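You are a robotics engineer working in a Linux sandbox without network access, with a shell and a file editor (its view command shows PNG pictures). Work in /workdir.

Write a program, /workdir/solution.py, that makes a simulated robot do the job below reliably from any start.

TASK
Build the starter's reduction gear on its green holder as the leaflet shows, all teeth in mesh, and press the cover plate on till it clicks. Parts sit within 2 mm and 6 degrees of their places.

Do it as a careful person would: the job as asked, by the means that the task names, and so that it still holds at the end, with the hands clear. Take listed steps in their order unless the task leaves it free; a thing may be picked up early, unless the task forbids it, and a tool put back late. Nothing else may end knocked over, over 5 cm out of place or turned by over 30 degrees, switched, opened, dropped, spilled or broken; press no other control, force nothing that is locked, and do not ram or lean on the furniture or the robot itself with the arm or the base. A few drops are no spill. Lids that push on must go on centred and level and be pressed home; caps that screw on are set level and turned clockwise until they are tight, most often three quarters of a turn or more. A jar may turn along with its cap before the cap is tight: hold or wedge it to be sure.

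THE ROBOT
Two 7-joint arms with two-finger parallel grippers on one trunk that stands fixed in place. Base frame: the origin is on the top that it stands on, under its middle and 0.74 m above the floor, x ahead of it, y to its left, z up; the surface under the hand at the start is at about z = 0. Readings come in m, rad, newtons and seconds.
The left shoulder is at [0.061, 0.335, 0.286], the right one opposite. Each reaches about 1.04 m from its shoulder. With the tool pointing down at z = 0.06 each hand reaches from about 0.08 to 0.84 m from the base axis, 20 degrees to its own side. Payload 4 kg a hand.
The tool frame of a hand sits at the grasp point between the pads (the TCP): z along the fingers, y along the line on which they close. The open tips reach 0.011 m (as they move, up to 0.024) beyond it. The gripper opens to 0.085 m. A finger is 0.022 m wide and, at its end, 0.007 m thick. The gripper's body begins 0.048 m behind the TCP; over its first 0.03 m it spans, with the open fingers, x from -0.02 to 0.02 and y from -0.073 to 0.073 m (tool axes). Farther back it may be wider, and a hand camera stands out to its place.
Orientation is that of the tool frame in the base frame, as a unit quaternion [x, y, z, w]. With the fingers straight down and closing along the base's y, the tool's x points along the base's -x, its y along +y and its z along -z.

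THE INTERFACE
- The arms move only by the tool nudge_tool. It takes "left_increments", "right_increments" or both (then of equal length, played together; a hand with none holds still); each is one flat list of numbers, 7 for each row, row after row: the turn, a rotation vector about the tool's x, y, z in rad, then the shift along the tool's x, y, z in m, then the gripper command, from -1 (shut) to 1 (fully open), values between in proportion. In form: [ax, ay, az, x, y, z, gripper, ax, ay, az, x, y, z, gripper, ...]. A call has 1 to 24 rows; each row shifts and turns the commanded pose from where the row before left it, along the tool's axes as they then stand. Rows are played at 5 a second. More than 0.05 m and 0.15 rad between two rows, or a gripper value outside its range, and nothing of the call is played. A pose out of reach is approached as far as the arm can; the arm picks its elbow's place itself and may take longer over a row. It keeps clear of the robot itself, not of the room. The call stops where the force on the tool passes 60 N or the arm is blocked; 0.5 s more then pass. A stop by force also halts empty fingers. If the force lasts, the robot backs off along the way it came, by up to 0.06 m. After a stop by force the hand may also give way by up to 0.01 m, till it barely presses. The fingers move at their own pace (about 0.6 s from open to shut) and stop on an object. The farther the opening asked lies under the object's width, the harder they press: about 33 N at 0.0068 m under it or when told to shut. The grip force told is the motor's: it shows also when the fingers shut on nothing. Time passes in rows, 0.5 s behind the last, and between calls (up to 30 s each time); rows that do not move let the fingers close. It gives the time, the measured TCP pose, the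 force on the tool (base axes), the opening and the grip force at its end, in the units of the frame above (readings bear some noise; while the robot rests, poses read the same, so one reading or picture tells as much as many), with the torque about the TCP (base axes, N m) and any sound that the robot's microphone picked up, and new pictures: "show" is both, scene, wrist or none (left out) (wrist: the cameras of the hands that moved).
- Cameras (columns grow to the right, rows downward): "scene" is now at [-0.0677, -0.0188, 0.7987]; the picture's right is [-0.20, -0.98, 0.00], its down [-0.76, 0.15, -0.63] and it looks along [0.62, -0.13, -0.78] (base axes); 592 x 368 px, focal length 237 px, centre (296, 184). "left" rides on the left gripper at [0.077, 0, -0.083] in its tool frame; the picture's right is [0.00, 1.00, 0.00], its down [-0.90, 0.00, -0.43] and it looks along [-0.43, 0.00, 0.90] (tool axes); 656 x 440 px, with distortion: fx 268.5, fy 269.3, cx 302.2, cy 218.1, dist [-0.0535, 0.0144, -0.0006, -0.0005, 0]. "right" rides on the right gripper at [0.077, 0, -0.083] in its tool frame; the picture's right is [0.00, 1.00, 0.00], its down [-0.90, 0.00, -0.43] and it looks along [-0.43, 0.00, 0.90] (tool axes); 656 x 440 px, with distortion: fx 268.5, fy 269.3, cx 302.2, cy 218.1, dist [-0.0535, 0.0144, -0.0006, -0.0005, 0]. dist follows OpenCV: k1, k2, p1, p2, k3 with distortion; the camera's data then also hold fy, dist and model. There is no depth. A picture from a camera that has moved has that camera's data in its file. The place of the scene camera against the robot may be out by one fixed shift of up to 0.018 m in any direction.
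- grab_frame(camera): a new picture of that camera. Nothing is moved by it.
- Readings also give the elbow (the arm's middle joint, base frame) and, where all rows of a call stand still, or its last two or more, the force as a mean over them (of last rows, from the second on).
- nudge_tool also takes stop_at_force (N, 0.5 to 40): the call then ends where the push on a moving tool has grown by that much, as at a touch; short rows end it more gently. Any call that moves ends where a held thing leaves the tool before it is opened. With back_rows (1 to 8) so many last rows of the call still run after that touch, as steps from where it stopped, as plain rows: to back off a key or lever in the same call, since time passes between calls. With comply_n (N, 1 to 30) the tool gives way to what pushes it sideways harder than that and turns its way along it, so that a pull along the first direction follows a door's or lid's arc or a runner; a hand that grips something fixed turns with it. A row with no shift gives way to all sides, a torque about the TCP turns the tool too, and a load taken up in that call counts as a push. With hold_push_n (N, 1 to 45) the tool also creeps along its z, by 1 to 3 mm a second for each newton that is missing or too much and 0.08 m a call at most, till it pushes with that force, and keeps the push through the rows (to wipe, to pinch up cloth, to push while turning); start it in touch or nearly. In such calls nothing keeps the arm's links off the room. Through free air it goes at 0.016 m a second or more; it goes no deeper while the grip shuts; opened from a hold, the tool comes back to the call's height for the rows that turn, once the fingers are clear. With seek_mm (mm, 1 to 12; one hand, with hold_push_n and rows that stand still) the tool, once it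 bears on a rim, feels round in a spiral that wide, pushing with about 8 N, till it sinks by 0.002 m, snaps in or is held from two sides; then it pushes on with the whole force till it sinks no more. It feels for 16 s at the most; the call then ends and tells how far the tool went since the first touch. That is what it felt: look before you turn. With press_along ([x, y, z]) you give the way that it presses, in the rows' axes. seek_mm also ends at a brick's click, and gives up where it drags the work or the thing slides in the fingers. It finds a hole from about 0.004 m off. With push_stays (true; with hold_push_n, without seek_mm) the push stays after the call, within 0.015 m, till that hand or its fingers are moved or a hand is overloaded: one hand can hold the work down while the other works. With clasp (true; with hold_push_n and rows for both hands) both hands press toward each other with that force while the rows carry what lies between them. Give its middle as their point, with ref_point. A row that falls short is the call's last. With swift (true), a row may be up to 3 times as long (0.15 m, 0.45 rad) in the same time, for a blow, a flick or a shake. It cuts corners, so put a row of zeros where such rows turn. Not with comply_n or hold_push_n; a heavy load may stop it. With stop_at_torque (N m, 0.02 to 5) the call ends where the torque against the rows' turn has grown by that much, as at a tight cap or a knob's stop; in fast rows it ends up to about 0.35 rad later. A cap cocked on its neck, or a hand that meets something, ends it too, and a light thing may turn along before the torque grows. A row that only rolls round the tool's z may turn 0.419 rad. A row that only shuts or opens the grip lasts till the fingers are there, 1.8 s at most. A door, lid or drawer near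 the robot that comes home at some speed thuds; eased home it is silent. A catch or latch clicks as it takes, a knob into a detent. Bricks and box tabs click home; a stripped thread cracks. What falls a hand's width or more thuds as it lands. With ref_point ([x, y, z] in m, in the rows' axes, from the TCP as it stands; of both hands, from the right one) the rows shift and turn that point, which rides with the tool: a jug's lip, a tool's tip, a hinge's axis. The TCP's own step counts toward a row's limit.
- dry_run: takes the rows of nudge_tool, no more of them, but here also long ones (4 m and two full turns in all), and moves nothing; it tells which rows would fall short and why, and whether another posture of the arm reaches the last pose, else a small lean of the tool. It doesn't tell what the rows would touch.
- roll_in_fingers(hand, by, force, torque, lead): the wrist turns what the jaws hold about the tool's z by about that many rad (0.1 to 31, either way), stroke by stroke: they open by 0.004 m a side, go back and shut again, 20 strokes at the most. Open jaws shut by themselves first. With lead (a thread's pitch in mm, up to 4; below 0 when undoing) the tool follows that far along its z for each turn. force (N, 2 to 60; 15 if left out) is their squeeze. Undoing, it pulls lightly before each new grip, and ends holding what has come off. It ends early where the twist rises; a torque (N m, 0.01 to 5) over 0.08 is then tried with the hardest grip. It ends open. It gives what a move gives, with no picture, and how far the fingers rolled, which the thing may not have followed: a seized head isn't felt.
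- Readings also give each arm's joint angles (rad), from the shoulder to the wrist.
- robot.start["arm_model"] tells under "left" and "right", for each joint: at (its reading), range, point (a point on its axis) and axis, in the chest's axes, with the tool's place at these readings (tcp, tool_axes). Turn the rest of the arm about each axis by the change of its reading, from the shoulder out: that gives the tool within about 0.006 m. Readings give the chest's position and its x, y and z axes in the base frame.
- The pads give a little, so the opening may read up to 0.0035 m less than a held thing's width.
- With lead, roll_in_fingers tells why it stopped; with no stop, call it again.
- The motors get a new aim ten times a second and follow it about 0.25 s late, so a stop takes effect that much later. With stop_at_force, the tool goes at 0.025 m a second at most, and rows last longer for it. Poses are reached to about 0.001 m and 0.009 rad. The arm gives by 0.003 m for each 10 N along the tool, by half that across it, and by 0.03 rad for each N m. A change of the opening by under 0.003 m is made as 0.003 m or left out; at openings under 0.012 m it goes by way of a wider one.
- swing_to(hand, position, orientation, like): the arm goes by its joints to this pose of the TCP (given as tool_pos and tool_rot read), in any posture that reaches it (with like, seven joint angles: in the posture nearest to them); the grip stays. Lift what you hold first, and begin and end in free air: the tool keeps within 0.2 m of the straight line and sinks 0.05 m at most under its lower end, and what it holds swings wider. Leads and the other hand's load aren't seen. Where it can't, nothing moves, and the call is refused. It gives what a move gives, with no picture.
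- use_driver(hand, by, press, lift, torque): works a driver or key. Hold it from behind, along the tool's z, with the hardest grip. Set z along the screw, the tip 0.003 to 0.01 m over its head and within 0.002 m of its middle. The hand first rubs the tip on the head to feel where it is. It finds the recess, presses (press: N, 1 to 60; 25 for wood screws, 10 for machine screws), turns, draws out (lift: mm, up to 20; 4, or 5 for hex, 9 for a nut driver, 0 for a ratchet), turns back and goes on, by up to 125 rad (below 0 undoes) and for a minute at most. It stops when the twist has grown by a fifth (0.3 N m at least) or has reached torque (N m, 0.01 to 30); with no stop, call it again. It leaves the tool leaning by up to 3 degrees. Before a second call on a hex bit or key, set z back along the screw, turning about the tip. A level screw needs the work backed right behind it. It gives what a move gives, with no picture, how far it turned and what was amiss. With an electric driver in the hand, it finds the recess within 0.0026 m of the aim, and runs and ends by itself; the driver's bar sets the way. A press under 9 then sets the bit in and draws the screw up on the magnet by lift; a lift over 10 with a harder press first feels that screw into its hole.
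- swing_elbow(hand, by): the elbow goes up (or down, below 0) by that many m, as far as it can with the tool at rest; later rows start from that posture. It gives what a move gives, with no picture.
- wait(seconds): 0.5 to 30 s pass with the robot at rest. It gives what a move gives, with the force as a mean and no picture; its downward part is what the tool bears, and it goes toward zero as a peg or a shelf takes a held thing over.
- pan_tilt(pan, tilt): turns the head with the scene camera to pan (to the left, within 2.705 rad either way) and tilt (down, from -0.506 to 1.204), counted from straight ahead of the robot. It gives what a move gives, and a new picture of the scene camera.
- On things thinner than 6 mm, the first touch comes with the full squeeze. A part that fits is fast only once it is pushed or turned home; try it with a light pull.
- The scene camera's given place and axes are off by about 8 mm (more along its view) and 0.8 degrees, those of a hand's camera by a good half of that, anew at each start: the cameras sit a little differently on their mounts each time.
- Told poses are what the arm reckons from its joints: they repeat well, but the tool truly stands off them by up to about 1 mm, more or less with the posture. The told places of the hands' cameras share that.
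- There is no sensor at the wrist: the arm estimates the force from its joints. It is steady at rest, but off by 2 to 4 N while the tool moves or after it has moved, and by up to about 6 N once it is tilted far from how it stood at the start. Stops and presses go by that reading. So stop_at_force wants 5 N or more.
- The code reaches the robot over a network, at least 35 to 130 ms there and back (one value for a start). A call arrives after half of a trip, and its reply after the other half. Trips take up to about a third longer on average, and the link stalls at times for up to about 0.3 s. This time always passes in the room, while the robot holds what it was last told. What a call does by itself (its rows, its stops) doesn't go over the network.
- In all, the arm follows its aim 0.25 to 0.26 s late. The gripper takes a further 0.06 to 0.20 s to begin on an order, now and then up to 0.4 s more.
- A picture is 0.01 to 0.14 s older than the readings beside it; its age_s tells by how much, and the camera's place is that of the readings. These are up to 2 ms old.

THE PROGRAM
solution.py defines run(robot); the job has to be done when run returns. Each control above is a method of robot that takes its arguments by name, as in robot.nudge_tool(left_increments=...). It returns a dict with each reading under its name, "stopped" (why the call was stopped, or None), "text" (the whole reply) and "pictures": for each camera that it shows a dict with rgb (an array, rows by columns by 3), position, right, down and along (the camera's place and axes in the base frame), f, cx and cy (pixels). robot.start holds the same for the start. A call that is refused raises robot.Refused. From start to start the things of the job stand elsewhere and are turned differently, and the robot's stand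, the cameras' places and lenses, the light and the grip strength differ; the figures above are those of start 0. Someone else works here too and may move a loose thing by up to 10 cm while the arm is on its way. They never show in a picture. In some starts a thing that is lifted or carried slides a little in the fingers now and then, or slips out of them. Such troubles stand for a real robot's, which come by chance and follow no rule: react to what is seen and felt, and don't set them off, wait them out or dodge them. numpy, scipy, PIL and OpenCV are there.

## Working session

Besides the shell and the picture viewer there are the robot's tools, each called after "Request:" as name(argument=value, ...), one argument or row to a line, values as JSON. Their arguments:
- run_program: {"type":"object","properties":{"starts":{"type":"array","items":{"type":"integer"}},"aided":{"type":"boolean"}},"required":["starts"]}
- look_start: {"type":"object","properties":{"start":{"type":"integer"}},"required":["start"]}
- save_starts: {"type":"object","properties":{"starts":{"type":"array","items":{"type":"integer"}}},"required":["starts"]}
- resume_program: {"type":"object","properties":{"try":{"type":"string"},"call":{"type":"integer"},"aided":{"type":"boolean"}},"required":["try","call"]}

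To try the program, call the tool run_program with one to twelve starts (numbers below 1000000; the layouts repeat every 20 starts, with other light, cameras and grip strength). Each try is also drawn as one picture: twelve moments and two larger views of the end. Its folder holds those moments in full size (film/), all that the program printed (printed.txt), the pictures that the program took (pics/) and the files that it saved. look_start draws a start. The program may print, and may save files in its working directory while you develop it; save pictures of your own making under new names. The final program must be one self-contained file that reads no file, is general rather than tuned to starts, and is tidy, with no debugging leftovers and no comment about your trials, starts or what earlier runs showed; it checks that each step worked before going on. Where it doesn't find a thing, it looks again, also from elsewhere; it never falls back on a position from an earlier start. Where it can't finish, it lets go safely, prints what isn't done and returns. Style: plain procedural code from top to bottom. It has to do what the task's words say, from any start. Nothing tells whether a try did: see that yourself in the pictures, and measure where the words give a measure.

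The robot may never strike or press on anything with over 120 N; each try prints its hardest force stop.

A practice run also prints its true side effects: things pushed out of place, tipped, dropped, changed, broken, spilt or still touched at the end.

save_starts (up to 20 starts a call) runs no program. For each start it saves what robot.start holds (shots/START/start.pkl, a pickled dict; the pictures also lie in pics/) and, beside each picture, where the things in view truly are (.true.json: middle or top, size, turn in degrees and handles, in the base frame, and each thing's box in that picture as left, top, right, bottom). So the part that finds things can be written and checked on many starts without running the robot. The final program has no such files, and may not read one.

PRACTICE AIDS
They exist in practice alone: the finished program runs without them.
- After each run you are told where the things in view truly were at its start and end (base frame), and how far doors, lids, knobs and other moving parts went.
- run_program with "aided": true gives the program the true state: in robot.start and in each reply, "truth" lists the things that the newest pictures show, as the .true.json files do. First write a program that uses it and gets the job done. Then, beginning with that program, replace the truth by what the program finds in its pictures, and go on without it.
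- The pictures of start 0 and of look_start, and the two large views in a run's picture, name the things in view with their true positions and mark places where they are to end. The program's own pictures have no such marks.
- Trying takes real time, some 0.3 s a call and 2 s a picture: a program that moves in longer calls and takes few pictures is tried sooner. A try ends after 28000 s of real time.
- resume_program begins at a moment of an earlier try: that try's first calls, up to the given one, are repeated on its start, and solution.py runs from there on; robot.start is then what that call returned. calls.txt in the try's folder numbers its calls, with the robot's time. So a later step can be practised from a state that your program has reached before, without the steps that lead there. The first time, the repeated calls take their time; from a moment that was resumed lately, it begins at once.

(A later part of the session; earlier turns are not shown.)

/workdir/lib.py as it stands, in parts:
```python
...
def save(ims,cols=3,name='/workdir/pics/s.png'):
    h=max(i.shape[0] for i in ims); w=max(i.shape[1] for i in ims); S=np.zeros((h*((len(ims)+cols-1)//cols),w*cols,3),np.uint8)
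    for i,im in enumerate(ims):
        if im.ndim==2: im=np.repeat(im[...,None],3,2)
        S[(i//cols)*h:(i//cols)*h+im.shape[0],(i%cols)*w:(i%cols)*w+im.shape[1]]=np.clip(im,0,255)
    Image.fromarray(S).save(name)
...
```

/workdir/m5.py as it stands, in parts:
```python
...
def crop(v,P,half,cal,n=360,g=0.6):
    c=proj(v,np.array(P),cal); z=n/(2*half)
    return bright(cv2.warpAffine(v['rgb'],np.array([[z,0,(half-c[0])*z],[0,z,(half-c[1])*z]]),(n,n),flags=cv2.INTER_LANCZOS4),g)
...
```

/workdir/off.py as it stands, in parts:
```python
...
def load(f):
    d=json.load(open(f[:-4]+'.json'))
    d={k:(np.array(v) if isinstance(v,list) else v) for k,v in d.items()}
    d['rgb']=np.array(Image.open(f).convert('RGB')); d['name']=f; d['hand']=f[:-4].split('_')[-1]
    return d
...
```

Request:
run_program(
  starts=[112,113,114,115,116,117,118,119,120,121,122,130],
  aided=false,
)

```text
start 112: the program ran to its end; ended at 977 s after 594 calls; force stops 0; side effects: none; picture: runs/049_start112/film.png
truly, at the start (base frame, m): gear case middle [0.11, -0.013, 0.022], turned -178.0 degrees; planet carrier middle [0.058, 0.128, 0.04], turned 115.0 degrees; ring gear middle [0.215, 0.251, 0.007], turned -40.0 degrees; sun gear middle [0.383, 0.193, 0.08], turned -91.0 degrees; gear damper middle [-0.017, -0.145, 0.007], turned 128.0 degrees; planet bush middle [0.378, -0.046, 0.006], turned -119.0 degrees; planet gear middle [0.33, 0.07, 0.006], turned -26.0 degrees; gear damper middle [0.33, -0.287, 0.007], turned 136.0 degrees; planet bush middle [0.161, -0.141, 0.006], turned -15.0 degrees; planet gear middle [0.161, -0.213, 0.006], turned 0.0 degrees; gear damper middle [0.231, -0.283, 0.007], turned 48.0 degrees; planet bush middle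 [0.292, -0.341, 0.006], turned 128.0 degrees; planet gear middle [0.17, -0.347, 0.006], turned 44.0 degrees; cover plate middle [0.309, -0.187, 0.007], turned -53.0 degrees; gear leaflet middle [0.531, 0.029, 0.133], turned -89.0 degrees; wooden shaft block middle [0.384, 0.232, 0.032], turned -91.0 degrees
truly, at the end (base frame, m): gear case middle [0.264, -0.04, 0.07], turned -90.0 degrees; planet carrier middle [0.257, -0.04, 0.051], turned 110.0 degrees; ring gear middle [0.252, -0.04, 0.085], turned -90.0 degrees; sun gear middle [0.257, -0.04, 0.094], turned -93.0 degrees; gear damper middle [0.278, -0.003, 0.085], turned -119.0 degrees; gear damper middle [0.278, -0.077, 0.085], turned 121.0 degrees; gear damper middle [0.214, -0.04, 0.085], turned 0.0 degrees; cover plate middle [0.257, -0.04, 0.099], turned -52.0 degrees; large bearing middle [0.247, 0.625, 0.006], turned -90.0 degrees; small bearing middle [0.252, 0.56, 0.004], turned -90.0 degrees; brush box middle [0.25, 0.488, 0.01], turned -75.0 degrees; small rectifier middle [0.364, 0.577, 0.01], turned -80.0 degrees; drive end housing middle [0.197, 0.977, 0.05], turned -82.0 degrees; terminal bush middle [0.197, 0.44, 0.012], turned -90.0 degrees; orange t-shirt middle [0.242, -0.945, 0.002], its own corners (two of the hem, then the upper outer ends) [[0.003, -1.319, 0.002], [0.5, -1.306, 0.002], [0.599, -0.753, 0.001], [-0.125, -0.772, 0.001]], the middle of its top edge [0.233, -0.632, 0.002], 100% lying open; blue regulator middle [0.252, 0.42, 0.01], turned -102.0 degrees
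The gear is built and its cover has clicked on.

start 113: the program ran to its end; ended at 820 s after 517 calls; force stops 0; side effects: none; picture: runs/049_start113/film.png
truly, at the start (base frame, m): gear case middle [0.267, 0.236, 0.022], turned 81.0 degrees; planet carrier middle [0.454, 0.155, 0.04], turned 43.0 degrees; ring gear middle [0.325, 0.406, 0.007], turned 162.0 degrees; sun gear middle [0.454, 0.251, 0.08], turned -85.0 degrees; gear damper middle [0.42, -0.025, 0.007], turned -1.0 degrees; planet bush middle [0.192, -0.097, 0.006], turned 125.0 degrees; planet gear middle [0.2, 0.075, 0.006], turned -14.0 degrees; planet bush middle [0.468, 0.067, 0.006], turned -153.0 degrees; planet gear middle [0.444, -0.134, 0.006], turned 81.0 degrees; gear damper middle [0.37, -0.291, 0.007], turned 64.0 degrees; planet bush middle [0.326, -0.064, 0.006], turned 85.0 degrees; planet gear middle [0.388, -0.074, 0.006], turned -111.0 degrees; cover plate middle [0.249, -0.273, 0.007], turned 84.0 degrees; gear leaflet middle [0.631, 0.06, 0.133], turned -90.0 degrees; wooden shaft block middle [0.45, 0.29, 0.032], turned -85.0 degrees; blue regulator middle [0.352, 0.521, 0.01], turned -102.0 degrees
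truly, at the end (base frame, m): gear case middle [0.364, 0.06, 0.07], turned -90.0 degrees; ring gear middle [0.359, 0.064, 0.085], turned 150.0 degrees; sun gear middle [0.357, 0.06, 0.094], turned -86.0 degrees; gear damper middle [0.378, 0.023, 0.085], turned -60.0 degrees; gear damper middle [0.378, 0.097, 0.085], turned 60.0 degrees; planet gear middle [0.348, 0.076, 0.083], turned 70.0 degrees; gear damper middle [0.314, 0.06, 0.085], turned -179.0 degrees; cover plate middle [0.357, 0.06, 0.099], turned 84.0 degrees; bearing sleeve middle [0.277, 0.725, 0.005], turned -90.0 degrees; large bearing middle [0.347, 0.725, 0.006], turned -90.0 degrees; small bearing middle [0.352, 0.66, 0.004], turned -90.0 degrees; terminal bush middle [0.297, 0.54, 0.012], turned -90.0 degrees; brush box middle [0.35, 0.588, 0.01], turned -75.0 degrees; orange t-shirt middle [0.342, -0.845, 0.002], its own corners (two of the hem, then the upper outer ends) [[0.103, -1.218, 0.002], [0.6, -1.205, 0.002], [0.699, -0.653, 0.001], [-0.025, -0.672, 0.001]], the middle of its top edge [0.334, -0.531, 0.002], 100% lying open; blue regulator middle [0.352, 0.521, 0.01], turned -102.0 degrees; small rectifier middle [0.464, 0.677, 0.01], turned -80.0 degrees
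The gear is built and its cover has clicked on.

start 114: the program ran to its end; ended at 1095 s after 673 calls; force stops 0; side effects: none; picture: runs/049_start114/film.png
truly, at the start (base frame, m): gear case middle [0.365, 0.177, 0.022], turned -81.0 degrees; planet carrier middle [0.299, 0.065, 0.04], turned -138.0 degrees; ring gear middle [0.387, 0.34, 0.007], turned -145.0 degrees; sun gear middle [0.486, 0.157, 0.08], turned -87.0 degrees; gear damper middle [0.498, -0.069, 0.007], turned 88.0 degrees; planet gear middle [0.226, -0.048, 0.006], turned 102.0 degrees; gear damper middle [0.265, -0.162, 0.007], turned 173.0 degrees; planet bush middle [0.241, -0.299, 0.006], turned -120.0 degrees; planet gear middle [0.447, -0.18, 0.006], turned 138.0 degrees; gear damper middle [0.239, -0.011, 0.007], turned -112.0 degrees; planet gear middle [0.226, -0.187, 0.006], turned -144.0 degrees; cover plate middle [0.436, -0.285, 0.007], turned 163.0 degrees; wooden shaft block middle [0.483, 0.196, 0.032], turned -87.0 degrees; gear leaflet middle [0.631, 0.01, 0.133], turned -90.0 degrees
truly, at the end (base frame, m): gear case middle [0.364, 0.01, 0.07], turned -90.0 degrees; planet carrier middle [0.356, 0.01, 0.051], turned -147.0 degrees; ring gear middle [0.359, 0.015, 0.085], turned 150.0 degrees; sun gear middle [0.356, 0.01, 0.094], turned -86.0 degrees; gear damper middle [0.378, 0.048, 0.085], turned -120.0 degrees; planet bush middle [0.367, -0.005, 0.083], turned 30.0 degrees; planet gear middle [0.337, 0.01, 0.083], turned 108.0 degrees; gear damper middle [0.378, -0.027, 0.085], turned 120.0 degrees; planet bush middle [0.365, 0.027, 0.083], turned -122.0 degrees; planet gear middle [0.365, 0.027, 0.083], turned 146.0 degrees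; gear damper middle [0.314, 0.01, 0.085], turned 0.0 degrees; planet bush middle [0.337, 0.009, 0.083], turned -9.0 degrees; planet gear middle [0.367, -0.005, 0.083], turned -139.0 degrees; cover plate middle [0.357, 0.01, 0.099], turned 167.0 degrees; bearing sleeve middle [0.277, 0.675, 0.005], turned -90.0 degrees; large bearing middle [0.347, 0.675, 0.006], turned -90.0 degrees
The gear is built and its cover has clicked on.

start 115: the program ran to its end; ended at 868 s after 532 calls; force stops 0; side effects: none; picture: runs/049_start115/film.png
truly, at the start (base frame, m): gear case middle [0.22, 0.168, 0.022], turned 146.0 degrees; planet carrier middle [0.457, 0.267, 0.041], turned -132.0 degrees; ring gear middle [0.284, 0.354, 0.007], turned -15.0 degrees; sun gear middle [0.416, 0.2, 0.08], turned -91.0 degrees; gear damper middle [0.356, 0.177, 0.007], turned -133.0 degrees; planet gear middle [0.218, -0.152, 0.006], turned -10.0 degrees; gear damper middle [0.401, -0.056, 0.007], turned -163.0 degrees; planet bush middle [0.421, -0.115, 0.006], turned 102.0 degrees; planet gear middle [0.52, -0.234, 0.006], turned 109.0 degrees; gear damper middle [0.317, -0.145, 0.007], turned 17.0 degrees; planet bush middle [0.462, 0.044, 0.006], turned -117.0 degrees; planet gear middle [0.335, -0.21, 0.006], turned 113.0 degrees; cover plate middle [0.418, -0.194, 0.007], turned -98.0 degrees; gear leaflet middle [0.622, 0.076, 0.133], turned -90.0 degrees; wooden shaft block middle [0.416, 0.239, 0.032], turned -91.0 degrees
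truly, at the end (base frame, m): gear case middle [0.364, 0.06, 0.07], turned -90.0 degrees; planet carrier middle [0.357, 0.06, 0.051], turned -127.0 degrees; ring gear middle [0.359, 0.056, 0.085], turned 30.0 degrees; sun gear middle [0.357, 0.06, 0.094], turned -89.0 degrees; gear damper middle [0.378, 0.098, 0.085], turned -120.0 degrees; gear damper middle [0.314, 0.06, 0.085], turned 180.0 degrees; gear damper middle [0.379, 0.023, 0.085], turned -60.0 degrees; cover plate middle [0.357, 0.06, 0.099], turned -98.0 degrees; housing nut middle [0.245, 0.665, 0.006], turned -90.0 degrees; bearing sleeve middle [0.277, 0.725, 0.005], turned -90.0 degrees; terminal nut middle [0.247, 0.555, 0.005], turned -90.0 degrees; large bearing middle [0.347, 0.725, 0.006], turned -90.0 degrees; small bearing middle [0.352, 0.66, 0.004], turned -90.0 degrees; terminal bush middle [0.297, 0.54, 0.012], turned -90.0 degrees; brush box middle [0.35, 0.588, 0.01], turned -75.0 degrees; terminal cap middle [0.257, 0.5, 0.008], turned -90.0 degrees
The gear is built and its cover has clicked on.

start 116: the program ran to its end; ended at 1162 s after 682 calls; force stops 0; side effects: none; picture: runs/049_start116/film.png
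truly, at the start (base frame, m): gear case middle [0.216, 0.182, 0.022], turned -152.0 degrees; planet carrier middle [0.448, 0.259, 0.04], turned -76.0 degrees; ring gear middle [0.224, 0.016, 0.007], turned 167.0 degrees; sun gear middle [0.353, 0.154, 0.08], turned -88.0 degrees; gear damper middle [0.282, -0.114, 0.007], turned 127.0 degrees; planet bush middle [0.476, -0.371, 0.006], turned -18.0 degrees; planet gear middle [0.459, 0.105, 0.006], turned -94.0 degrees; gear damper middle [0.316, -0.317, 0.007], turned 83.0 degrees; planet bush middle [0.26, -0.15, 0.006], turned -98.0 degrees; planet gear middle [0.22, -0.158, 0.006], turned 155.0 degrees; gear damper middle [0.499, -0.025, 0.007], turned -72.0 degrees; planet bush middle [0.181, -0.095, 0.006], turned -105.0 degrees; planet gear middle [0.503, 0.049, 0.006], turned 39.0 degrees; cover plate middle [0.394, -0.166, 0.007], turned -90.0 degrees; wooden shaft block middle [0.351, 0.194, 0.032], turned -88.0 degrees; gear leaflet middle [0.631, -0.04, 0.133], turned -90.0 degrees
truly, at the end (base frame, m): gear case middle [0.364, -0.04, 0.07], turned -90.0 degrees; planet carrier middle [0.357, -0.04, 0.051], turned -75.0 degrees; ring gear middle [0.36, -0.035, 0.085], turned 151.0 degrees; sun gear middle [0.357, -0.04, 0.094], turned -93.0 degrees; gear damper middle [0.314, -0.04, 0.085], turned -180.0 degrees; gear damper middle [0.379, -0.002, 0.085], turned 60.0 degrees; gear damper middle [0.379, -0.077, 0.085], turned -59.0 degrees; cover plate middle [0.357, -0.04, 0.099], turned -94.0 degrees; bearing sleeve middle [0.277, 0.625, 0.005], turned -90.0 degrees; housing nut middle [0.245, 0.565, 0.006], turned -90.0 degrees; large bearing middle [0.347, 0.625, 0.006], turned -90.0 degrees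; housing nut middle [0.249, 0.52, 0.006], turned -90.0 degrees; small bearing middle [0.352, 0.56, 0.004], turned -90.0 degrees; terminal nut middle [0.247, 0.455, 0.005], turned -90.0 degrees; brush box middle [0.35, 0.488, 0.01], turned -75.0 degrees; drive end housing middle [0.297, 0.977, 0.05], turned -82.0 degrees
The gear is built and its cover has clicked on.

start 117: the program ran to its end; ended at 821 s after 512 calls; force stops 0; side effects: none; picture: runs/049_start117/film.png
truly, at the start (base frame, m): gear case middle [0.296, 0.196, 0.022], turned -54.0 degrees; planet carrier middle [0.292, 0.113, 0.018], turned -122.0 degrees; ring gear middle [0.191, 0.044, 0.007], turned -8.0 degrees; sun gear middle [0.425, 0.262, 0.08], turned -100.0 degrees; gear damper middle [0.215, -0.072, 0.007], turned 158.0 degrees; planet bush middle [0.301, -0.337, 0.006], turned -143.0 degrees; planet gear middle [0.445, -0.184, 0.006], turned 22.0 degrees; gear damper middle [0.426, -0.234, 0.007], turned 41.0 degrees; planet bush middle [0.348, -0.097, 0.006], turned 18.0 degrees; planet gear middle [0.356, -0.162, 0.006], turned -149.0 degrees; gear damper middle [0.296, -0.165, 0.007], turned -137.0 degrees; planet bush middle [0.249, -0.069, 0.006], turned -19.0 degrees; planet gear middle [0.216, -0.282, 0.006], turned 75.0 degrees; cover plate middle [0.155, -0.195, 0.007], turned -20.0 degrees; wooden shaft block middle [0.432, 0.301, 0.032], turned -100.0 degrees; gear leaflet middle [0.631, 0.01, 0.133], turned -90.0 degrees
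truly, at the end (base frame, m): gear case middle [0.364, 0.01, 0.07], turned -90.0 degrees; planet carrier middle [0.357, 0.01, 0.051], turned -99.0 degrees; ring gear middle [0.36, 0.006, 0.085], turned 30.0 degrees; sun gear middle [0.357, 0.01, 0.094], turned -112.0 degrees; gear damper middle [0.314, 0.01, 0.085], turned -180.0 degrees; gear damper middle [0.379, -0.027, 0.085], turned 120.0 degrees; gear damper middle [0.378, 0.047, 0.085], turned -119.0 degrees; cover plate middle [0.357, 0.01, 0.099], turned -12.0 degrees; bearing sleeve middle [0.277, 0.675, 0.005], turned -90.0 degrees; large bearing middle [0.347, 0.675, 0.006], turned -90.0 degrees; small bearing middle [0.352, 0.61, 0.004], turned -90.0 degrees; brush box middle [0.35, 0.538, 0.01], turned -75.0 degrees; terminal bush middle [0.297, 0.49, 0.012], turned -90.0 degrees; orange t-shirt middle [0.342, -0.895, 0.002], its own corners (two of the hem, then the upper outer ends) [[0.103, -1.268, 0.002], [0.6, -1.255, 0.002], [0.699, -0.703, 0.001], [-0.025, -0.722, 0.001]], the middle of its top edge [0.334, -0.581, 0.002], 100% lying open; blue regulator middle [0.352, 0.471, 0.01], turned -102.0 degrees; small rectifier middle [0.464, 0.627, 0.01], turned -80.0 degrees
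The gear is built and its cover has clicked on.

start 118: the program ran to its end; ended at 828 s after 505 calls; force stops 0; side effects: none; picture: runs/049_start118/film.png
truly, at the start (base frame, m): gear case middle [0.404, 0.206, 0.022], turned 167.0 degrees; planet carrier middle [0.34, 0.434, 0.04], turned 177.0 degrees; ring gear middle [0.613, 0.242, 0.007], turned 40.0 degrees; sun gear middle [0.498, 0.1, 0.08], turned -127.0 degrees; gear damper middle [0.248, 0.208, 0.007], turned -83.0 degrees; planet gear middle [0.292, -0.078, 0.006], turned -142.0 degrees; gear damper middle [0.215, 0.151, 0.007], turned -74.0 degrees; planet bush middle [0.197, -0.171, 0.006], turned 9.0 degrees; planet gear middle [0.226, -0.104, 0.006], turned 180.0 degrees; planet bush middle [0.189, 0.184, 0.006], turned -11.0 degrees; planet gear middle [0.406, -0.003, 0.006], turned -55.0 degrees; cover plate middle [-0.025, 0.182, 0.007], turned -122.0 degrees; gear leaflet middle [0.487, -0.119, 0.133], turned -134.0 degrees; wooden shaft block middle [0.522, 0.132, 0.032], turned -127.0 degrees; terminal cap middle [0.535, 0.455, 0.008], turned -135.0 degrees; blue regulator middle [0.617, 0.402, 0.01], turned -147.0 degrees
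truly, at the end (base frame, m): gear case middle [0.3, 0.068, 0.07], turned -135.0 degrees; planet carrier middle [0.295, 0.073, 0.051], turned 168.0 degrees; ring gear middle [0.294, 0.068, 0.085], turned -15.0 degrees; gear damper middle [0.284, 0.031, 0.085], turned -105.0 degrees; planet gear middle [0.313, 0.078, 0.083], turned -140.0 degrees; gear damper middle [0.264, 0.103, 0.085], turned -45.0 degrees; planet bush middle [0.281, 0.086, 0.083], turned 8.0 degrees; gear damper middle [0.336, 0.084, 0.085], turned 15.0 degrees; planet bush middle [0.313, 0.079, 0.083], turned -11.0 degrees; planet gear middle [0.292, 0.054, 0.083], turned -67.0 degrees; cover plate middle [0.295, 0.073, 0.099], turned -123.0 degrees; brush box middle [0.664, 0.451, 0.01], turned -120.0 degrees; gear leaflet middle [0.487, -0.119, 0.133], turned -134.0 degrees; bearing sleeve middle [0.709, 0.599, 0.005], turned -135.0 degrees; end cover middle [0.705, 0.334, 0.024], turned -145.0 degrees; large bearing middle [0.758, 0.55, 0.006], turned -135.0 degrees
The gear is built and its cover has clicked on.

start 119: the program ran to its end; ended at 966 s after 576 calls; force stops 0; side effects: none; picture: runs/049_start119/film.png
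truly, at the start (base frame, m): gear case middle [0.242, 0.164, 0.022], turned -30.0 degrees; planet carrier middle [0.467, 0.132, 0.04], turned 39.0 degrees; ring gear middle [0.265, 0.312, 0.007], turned 15.0 degrees; sun gear middle [0.444, 0.221, 0.08], turned -84.0 degrees; gear damper middle [0.386, 0.12, 0.007], turned 160.0 degrees; planet bush middle [0.382, -0.319, 0.006], turned 104.0 degrees; planet gear middle [0.267, -0.081, 0.006], turned 101.0 degrees; gear damper middle [0.316, -0.104, 0.007], turned -140.0 degrees; planet bush middle [0.474, -0.042, 0.006], turned -114.0 degrees; planet gear middle [0.108, -0.034, 0.006], turned -121.0 degrees; gear damper middle [0.395, -0.217, 0.007], turned 127.0 degrees; planet bush middle [0.308, -0.152, 0.006], turned -74.0 degrees; planet gear middle [0.215, -0.021, 0.006], turned 68.0 degrees; cover plate middle [0.43, -0.128, 0.007], turned 146.0 degrees; gear leaflet middle [0.631, 0.01, 0.133], turned -90.0 degrees; wooden shaft block middle [0.439, 0.26, 0.032], turned -84.0 degrees
truly, at the end (base frame, m): gear case middle [0.364, 0.01, 0.07], turned -90.0 degrees; planet carrier middle [0.357, 0.01, 0.051], turned 30.0 degrees; ring gear middle [0.36, 0.005, 0.085], turned 30.0 degrees; sun gear middle [0.357, 0.01, 0.094], turned -79.0 degrees; gear damper middle [0.314, 0.009, 0.085], turned 180.0 degrees; gear damper middle [0.379, 0.047, 0.085], turned 60.0 degrees; gear damper middle [0.378, -0.027, 0.085], turned 120.0 degrees; cover plate middle [0.357, 0.01, 0.099], turned 144.0 degrees; bearing sleeve middle [0.277, 0.675, 0.005], turned -90.0 degrees; large bearing middle [0.347, 0.675, 0.006], turned -90.0 degrees; small bearing middle [0.352, 0.61, 0.004], turned -90.0 degrees; terminal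 nut middle [0.247, 0.505, 0.005], turned -90.0 degrees; brush box middle [0.35, 0.538, 0.01], turned -75.0 degrees; terminal bush middle [0.297, 0.49, 0.012], turned -90.0 degrees; orange t-shirt middle [0.342, -0.895, 0.002], its own corners (two of the hem, then the upper outer ends) [[0.103, -1.269, 0.002], [0.6, -1.256, 0.002], [0.699, -0.703, 0.001], [-0.025, -0.722, 0.001]], the middle of its top edge [0.333, -0.582, 0.002], 100% lying open; terminal cap middle [0.257, 0.45, 0.008], turned -90.0 degrees
The gear is built and its cover has clicked on.

start 120: the program ran to its end; ended at 1002 s after 582 calls; force stops 0; side effects: none; picture: runs/049_start120/film.png
truly, at the start (base frame, m): gear case middle [0.328, 0.108, 0.022], turned -125.0 degrees; planet carrier middle [0.504, 0.296, 0.04], turned 7.0 degrees; ring gear middle [0.463, 0.056, 0.007], turned -96.0 degrees; sun gear middle [0.463, 0.144, 0.08], turned -95.0 degrees; planet bush middle [0.37, -0.158, 0.006], turned -1.0 degrees; planet gear middle [0.467, -0.048, 0.006], turned 75.0 degrees; planet bush middle [0.322, -0.183, 0.006], turned -165.0 degrees; planet gear middle [0.243, -0.255, 0.006], turned -161.0 degrees; gear damper middle [0.26, -0.311, 0.007], turned 170.0 degrees; planet gear middle [0.406, -0.19, 0.006], turned 170.0 degrees; cover plate middle [0.462, -0.367, 0.007], turned -30.0 degrees; wooden shaft block middle [0.466, 0.184, 0.032], turned -95.0 degrees; gear leaflet middle [0.625, -0.002, 0.133], turned -91.0 degrees; end cover middle [0.462, 0.435, 0.024], turned -100.0 degrees; blue regulator middle [0.352, 0.421, 0.01], turned -102.0 degrees
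truly, at the end (base frame, m): gear case middle [0.364, -0.04, 0.07], turned -90.0 degrees; planet carrier middle [0.357, -0.04, 0.051], turned 5.0 degrees; ring gear middle [0.352, -0.04, 0.085], turned -90.0 degrees; sun gear middle [0.357, -0.04, 0.094], turned -96.0 degrees; gear damper middle [0.379, -0.077, 0.085], turned 120.0 degrees; planet bush middle [0.341, -0.051, 0.083], turned 8.0 degrees; planet gear middle [0.341, -0.051, 0.083], turned 75.0 degrees; gear damper middle [0.314, -0.04, 0.085], turned 1.0 degrees; planet bush middle [0.374, -0.048, 0.083], turned -165.0 degrees; planet gear middle [0.355, -0.021, 0.083], turned -150.0 degrees; gear damper middle [0.378, -0.003, 0.085], turned -120.0 degrees; planet bush middle [0.355, -0.021, 0.083], turned -75.0 degrees; planet gear middle [0.374, -0.048, 0.083], turned 170.0 degrees; cover plate middle [0.357, -0.04, 0.099], turned -37.0 degrees; bearing sleeve middle [0.277, 0.625, 0.005], turned -90.0 degrees; large bearing middle [0.347, 0.625, 0.006], turned -90.0 degrees
The gear is built and its cover has clicked on.

start 121: the program ran to its end; ended at 804 s after 512 calls; force stops 0; side effects: none; picture: runs/049_start121/film.png
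truly, at the start (base frame, m): gear case middle [0.18, 0.183, 0.022], turned 150.0 degrees; planet carrier middle [0.212, -0.004, 0.04], turned 59.0 degrees; ring gear middle [0.321, 0.269, 0.007], turned -98.0 degrees; sun gear middle [0.462, 0.161, 0.08], turned -91.0 degrees; gear damper middle [0.339, 0.166, 0.007], turned 83.0 degrees; planet bush middle [0.309, 0.092, 0.006], turned 163.0 degrees; planet gear middle [0.227, -0.251, 0.006], turned 38.0 degrees; gear damper middle [0.477, -0.059, 0.007], turned -94.0 degrees; planet bush middle [0.289, -0.289, 0.006], turned 58.0 degrees; planet gear middle [0.356, -0.137, 0.006], turned 19.0 degrees; gear damper middle [0.226, -0.085, 0.007], turned -13.0 degrees; planet bush middle [0.455, -0.231, 0.006], turned 30.0 degrees; planet gear middle [0.311, -0.202, 0.006], turned -24.0 degrees; cover plate middle [0.409, -0.369, 0.007], turned 88.0 degrees; wooden shaft block middle [0.462, 0.2, 0.032], turned -91.0 degrees; gear leaflet middle [0.619, -0.023, 0.133], turned -94.0 degrees
truly, at the end (base frame, m): gear case middle [0.364, -0.039, 0.07], turned -90.0 degrees; planet carrier middle [0.357, -0.04, 0.051], turned 47.0 degrees; ring gear middle [0.352, -0.04, 0.085], turned -90.0 degrees; sun gear middle [0.357, -0.04, 0.094], turned -92.0 degrees; gear damper middle [0.378, -0.076, 0.085], turned 120.0 degrees; planet bush middle [0.375, -0.034, 0.083], turned 165.0 degrees; planet gear middle [0.343, -0.027, 0.083], turned 40.0 degrees; gear damper middle [0.314, -0.039, 0.085], turned 0.0 degrees; planet bush middle [0.353, -0.058, 0.083], turned 61.0 degrees; planet gear middle [0.353, -0.058, 0.083], turned 21.0 degrees; gear damper middle [0.378, -0.002, 0.085], turned 60.0 degrees; planet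 bush middle [0.343, -0.027, 0.083], turned 34.0 degrees; planet gear middle [0.375, -0.034, 0.083], turned -16.0 degrees; cover plate middle [0.357, -0.039, 0.099], turned 84.0 degrees; bearing sleeve middle [0.277, 0.625, 0.005], turned -90.0 degrees; large bearing middle [0.347, 0.625, 0.006], turned -90.0 degrees
The gear is built and its cover has clicked on.

start 122: the program ran to its end; ended at 897 s after 546 calls; force stops 0; side effects: none; picture: runs/049_start122/film.png
truly, at the start (base frame, m): gear case middle [0.2, 0.2, 0.022], turned 123.0 degrees; planet carrier middle [0.432, 0.046, 0.04], turned -109.0 degrees; ring gear middle [0.304, 0.353, 0.007], turned -180.0 degrees; sun gear middle [0.418, 0.166, 0.08], turned -55.0 degrees; planet gear middle [0.054, -0.067, 0.006], turned 136.0 degrees; planet gear middle [0.094, -0.184, 0.006], turned 122.0 degrees; gear damper middle [0.275, 0.103, 0.007], turned -57.0 degrees; planet gear middle [0.309, -0.2, 0.006], turned 85.0 degrees; cover plate middle [0.41, -0.168, 0.007], turned -71.0 degrees; wooden shaft block middle [0.395, 0.198, 0.032], turned -55.0 degrees; gear leaflet middle [0.581, 0.001, 0.133], turned -89.0 degrees; end cover middle [0.412, 0.485, 0.024], turned -100.0 degrees
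truly, at the end (base frame, m): gear case middle [0.314, 0.01, 0.07], turned -90.0 degrees; ring gear middle [0.309, 0.014, 0.085], turned 151.0 degrees; sun gear middle [0.307, 0.01, 0.094], turned -54.0 degrees; gear damper middle [0.328, 0.048, 0.085], turned -119.0 degrees; gear damper middle [0.329, -0.027, 0.085], turned -59.0 degrees; gear damper middle [0.264, 0.01, 0.085], turned -180.0 degrees; cover plate middle [0.307, 0.01, 0.099], turned -71.0 degrees; large bearing middle [0.297, 0.675, 0.006], turned -90.0 degrees; small bearing middle [0.302, 0.61, 0.004], turned -90.0 degrees; brush box middle [0.3, 0.538, 0.01], turned -75.0 degrees; orange t-shirt middle [0.292, -0.895, 0.002], its own corners (two of the hem, then the upper outer ends) [[0.053, -1.268, 0.002], [0.55, -1.255, 0.002], [0.649, -0.703, 0.001], [-0.075, -0.722, 0.001]], the middle of its top edge [0.284, -0.581, 0.002], 100% lying open; small rectifier middle [0.414, 0.627, 0.01], turned -80.0 degrees; blue regulator middle [0.302, 0.471, 0.01], turned -102.0 degrees; end cover middle [0.412, 0.485, 0.024], turned -100.0 degrees; drive end housing middle [0.247, 1.027, 0.05], turned -82.0 degrees; alternator leaflet middle [0.58, 0.825, 0.133], turned -90.0 degrees
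The gear is built and its cover has clicked on.

start 130: the program ran to its end; ended at 1072 s after 623 calls; force stops 0; side effects: none; picture: runs/049_start130/film.png
truly, at the start (base frame, m): gear case middle [0.254, 0.086, 0.022], turned 68.0 degrees; planet carrier middle [0.101, 0.14, 0.04], turned -164.0 degrees; ring gear middle [0.228, 0.221, 0.007], turned -164.0 degrees; sun gear middle [0.483, 0.155, 0.08], turned -90.0 degrees; gear damper middle [0.412, 0.082, 0.007], turned -131.0 degrees; planet bush middle [0.247, -0.131, 0.006], turned -76.0 degrees; planet gear middle [0.359, 0.067, 0.006], turned -28.0 degrees; gear damper middle [0.366, -0.192, 0.007], turned -175.0 degrees; planet bush middle [0.188, -0.112, 0.006], turned -11.0 degrees; planet gear middle [0.209, -0.391, 0.006], turned 49.0 degrees; gear damper middle [0.339, -0.134, 0.007], turned 84.0 degrees; planet bush middle [0.277, -0.343, 0.006], turned 114.0 degrees; planet gear middle [0.248, -0.243, 0.006], turned 172.0 degrees; cover plate middle [0.374, -0.29, 0.007], turned -72.0 degrees; wooden shaft block middle [0.483, 0.195, 0.032], turned -90.0 degrees; gear leaflet middle [0.631, -0.04, 0.133], turned -90.0 degrees
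truly, at the end (base frame, m): gear case middle [0.364, -0.04, 0.07], turned -90.0 degrees; planet carrier middle [0.357, -0.04, 0.051], turned -164.0 degrees; ring gear middle [0.36, -0.035, 0.085], turned 150.0 degrees; sun gear middle [0.358, -0.04, 0.094], turned -86.0 degrees; gear damper middle [0.379, -0.077, 0.085], turned -58.0 degrees; planet bush middle [0.37, -0.026, 0.083], turned -75.0 degrees; planet gear middle [0.339, -0.036, 0.083], turned -30.0 degrees; gear damper middle [0.314, -0.04, 0.085], turned -180.0 degrees; planet bush middle [0.362, -0.058, 0.083], turned -9.0 degrees; planet gear middle [0.362, -0.058, 0.083], turned 37.0 degrees; gear damper middle [0.379, -0.002, 0.085], turned 60.0 degrees; planet bush middle [0.339, -0.036, 0.083], turned 105.0 degrees; planet gear middle [0.37, -0.026, 0.083], turned 170.0 degrees; cover plate middle [0.357, -0.04, 0.099], turned -66.0 degrees; bearing sleeve middle [0.277, 0.625, 0.005], turned -90.0 degrees; large bearing middle [0.347, 0.625, 0.006], turned -90.0 degrees
The gear is built and its cover has clicked on.
```

```bash
cd /workdir && ls runs/049_start112 runs/049_start112/film && ls runs/049_start112/pics | tail -8 && cat t50.py && python - <<'EOF'
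from PIL import Image
import glob
R=sorted(glob.glob('/workdir/runs/049_start*'))
for k in range(2):
    S=Image.new('RGB',(1920,800))
    for i,r in enumerate(R[6*k:6*k+6]):
        im=Image.open(r+'/film.png').crop((0,600,640,1000)); S.paste(im,((i%3)*640,(i//3)*400))
    S.save(f'/workdir/pics/end{k}.png')
print([r[-3:] for r in R])
EOF
```

```text
runs/049_start112:
calls.txt
film
film.png
pics
printed.txt
solution.py

runs/049_start112/film:
00_0s.png
01_38s.png
02_75s.png
03_110s.png
04_190s.png
05_241s.png
06_332s.png
07_413s.png
08_569s.png
09_783s.png
10_869s.png
11_977s.png
615_left.json
615_left.png
618_left.json
618_left.png
622_left.json
622_left.png
643_left.json
643_left.png
import sys,json,glob,cv2,numpy as np
run=sys.argv[1]; cols=int(sys.argv[2]); sc=float(sys.argv[3]); ims=[]
for n in sys.argv[4:]:
    f=glob.glob(f'runs/{run}/pics/{int(n):03d}_*.png')[0]; j=json.load(open(f[:-3]+'json'))
    im=cv2.imread(f); im=cv2.resize(im,None,fx=sc,fy=sc,interpolation=cv2.INTER_AREA if sc<1 else cv2.INTER_CUBIC)
    cv2.putText(im,f"{f.split('/')[-1][:-4]} {[round(x*1000) for x in j['position']]}",(2,14),0,0.45,(255,255,0),1); ims.append(im)
while len(ims)%cols: ims.append(ims[0]*0)
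cv2.imwrite('pics/s.png',np.vstack([np.hstack(ims[i:i+cols]) for i in range(0,len(ims),cols)]))
['112', '113', '114', '115', '116', '117', '118', '119', '120', '121', '122', '130']
```

View /workdir/pics/end0.png

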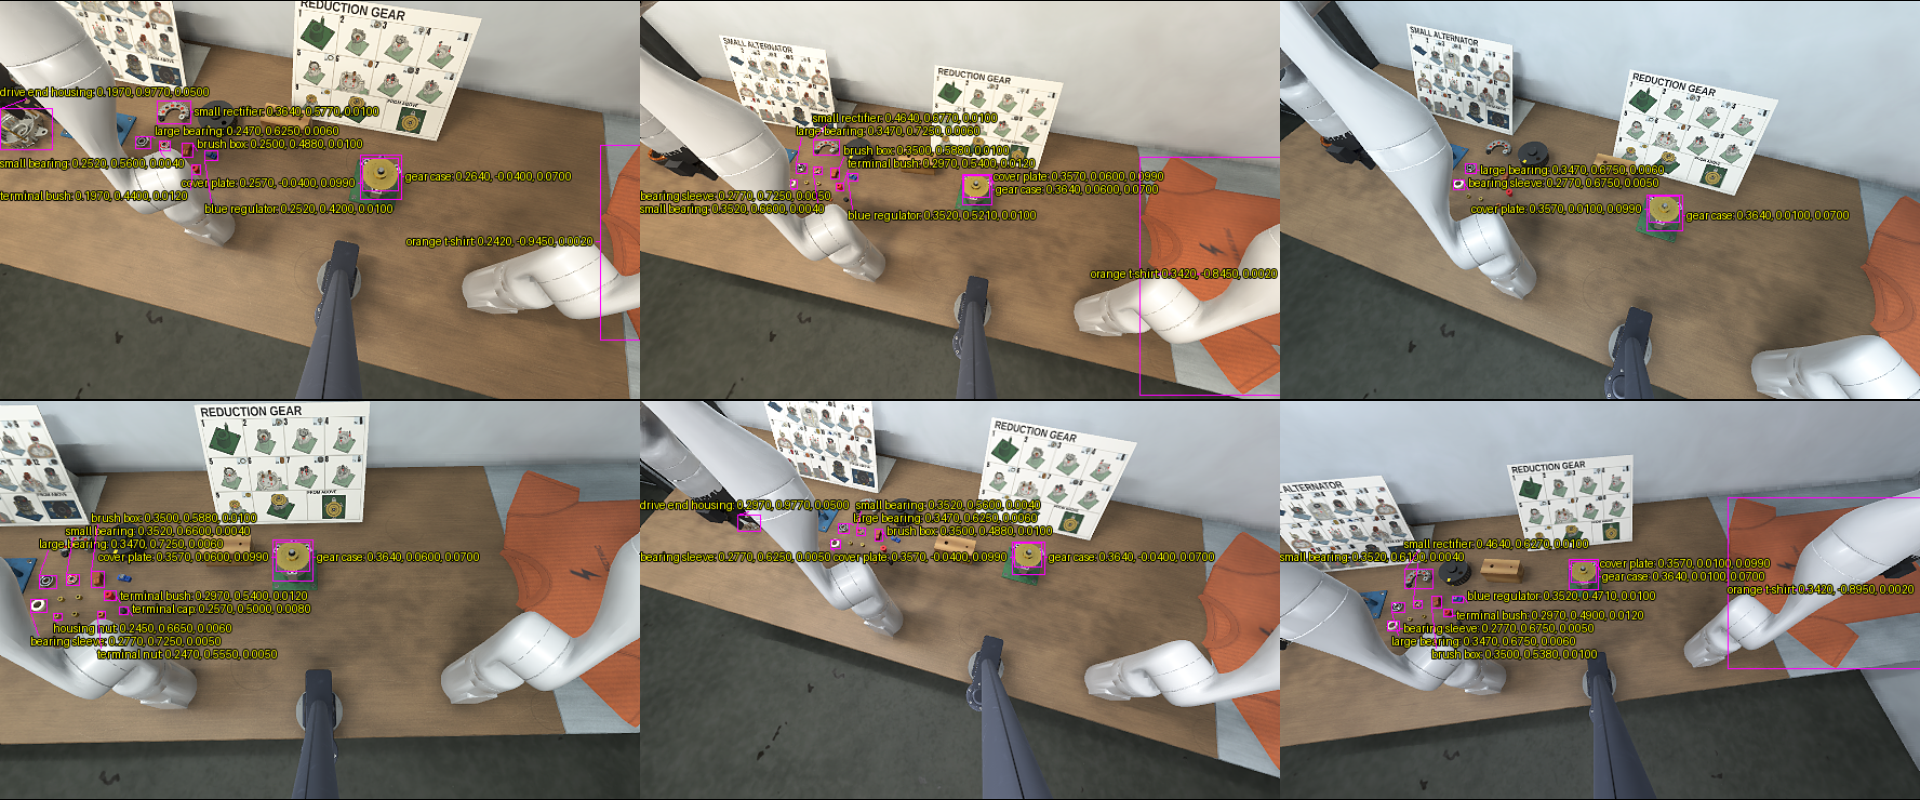

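View /workdir/pics/end1.png

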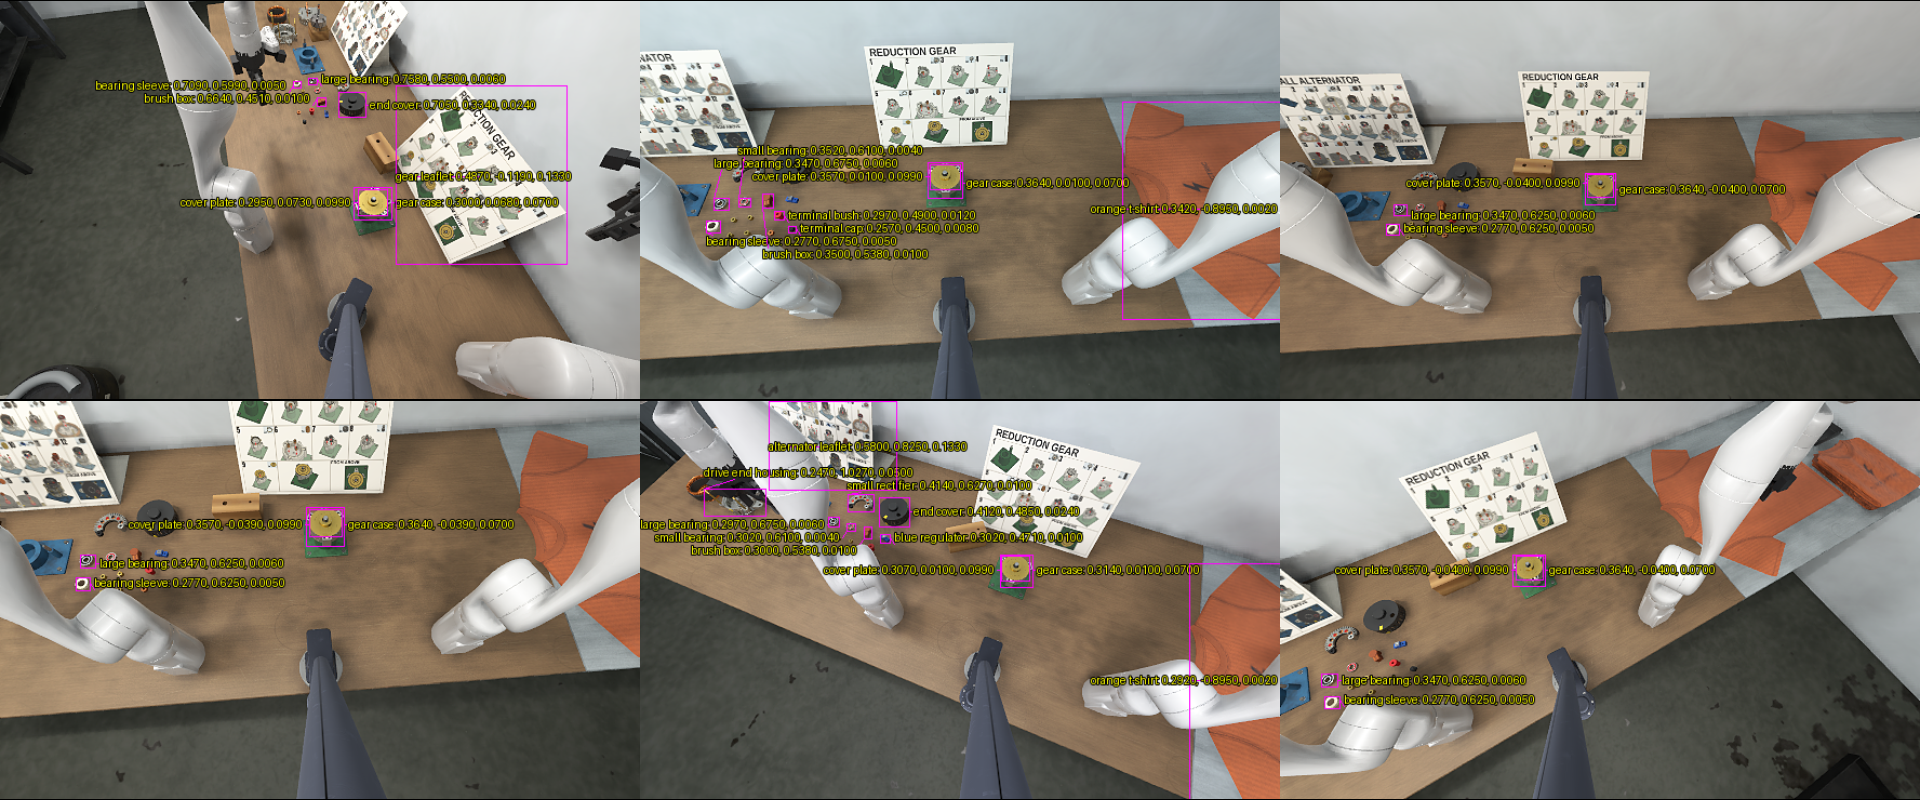

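```bash
cd /workdir && cat > t67.py <<'EOF'
import sys,glob,json,cv2,numpy as np
H={'112':(257,-40),'113':(357,60),'114':(357,10),'115':(357,60),'116':(357,-40),'117':(357,10),'118':(295,73),'119':(357,10),'120':(357,-40),'121':(357,-40),'122':(307,10),'130':(357,-40)}
ims=[]
for s,h in H.items():
    best=None
    for f in sorted(glob.glob(f'runs/049_start{s}/pics/*.json'),key=lambda f:int(f.split('/')[-1].split('_')[0])):
        if 'scene' in f or 'true' in f: continue
        j=json.load(open(f)); p=np.array(j['position'])*1000
        if np.hypot(*(p[:2]-h))>45 or not 205<p[2]<300: continue
        A=np.array([j['right'],j['down'],j['along']],float)
        g=np.mgrid[-60:60:0.28,-60:60:0.28]; P=np.stack([h[0]-g[0],h[1]-g[1],np.full_like(g[0],90)],-1)
        c=(P-p)@A.T; x,y=c[...,0]/c[...,2],c[...,1]/c[...,2]; r2=x*x+y*y; k=1+j['dist'][0]*r2+j['dist'][1]*r2*r2
        im=cv2.remap(cv2.imread(f[:-4]+'png'),(j['cx']+j['f']*x*k).astype('f4'),(j['cy']+j['fy']*y*k).astype('f4'),cv2.INTER_CUBIC)
        m=im[120:310,120:310].reshape(-1,3).astype(float)
        if np.median(m[:,1]-m[:,0])<22: best=(f,im)
    f,im=best; im=(255*(im/255.)**0.8).astype('u1'); cv2.putText(im,s+' '+f.split('/')[-1][:-5],(2,16),0,0.55,(0,255,255),2); ims.append(im)
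cv2.imwrite('pics/s.png',np.vstack([np.hstack(ims[i:i+4]) for i in range(0,12,4)]))
EOF
python t67.py
```

```text
(no output)
```

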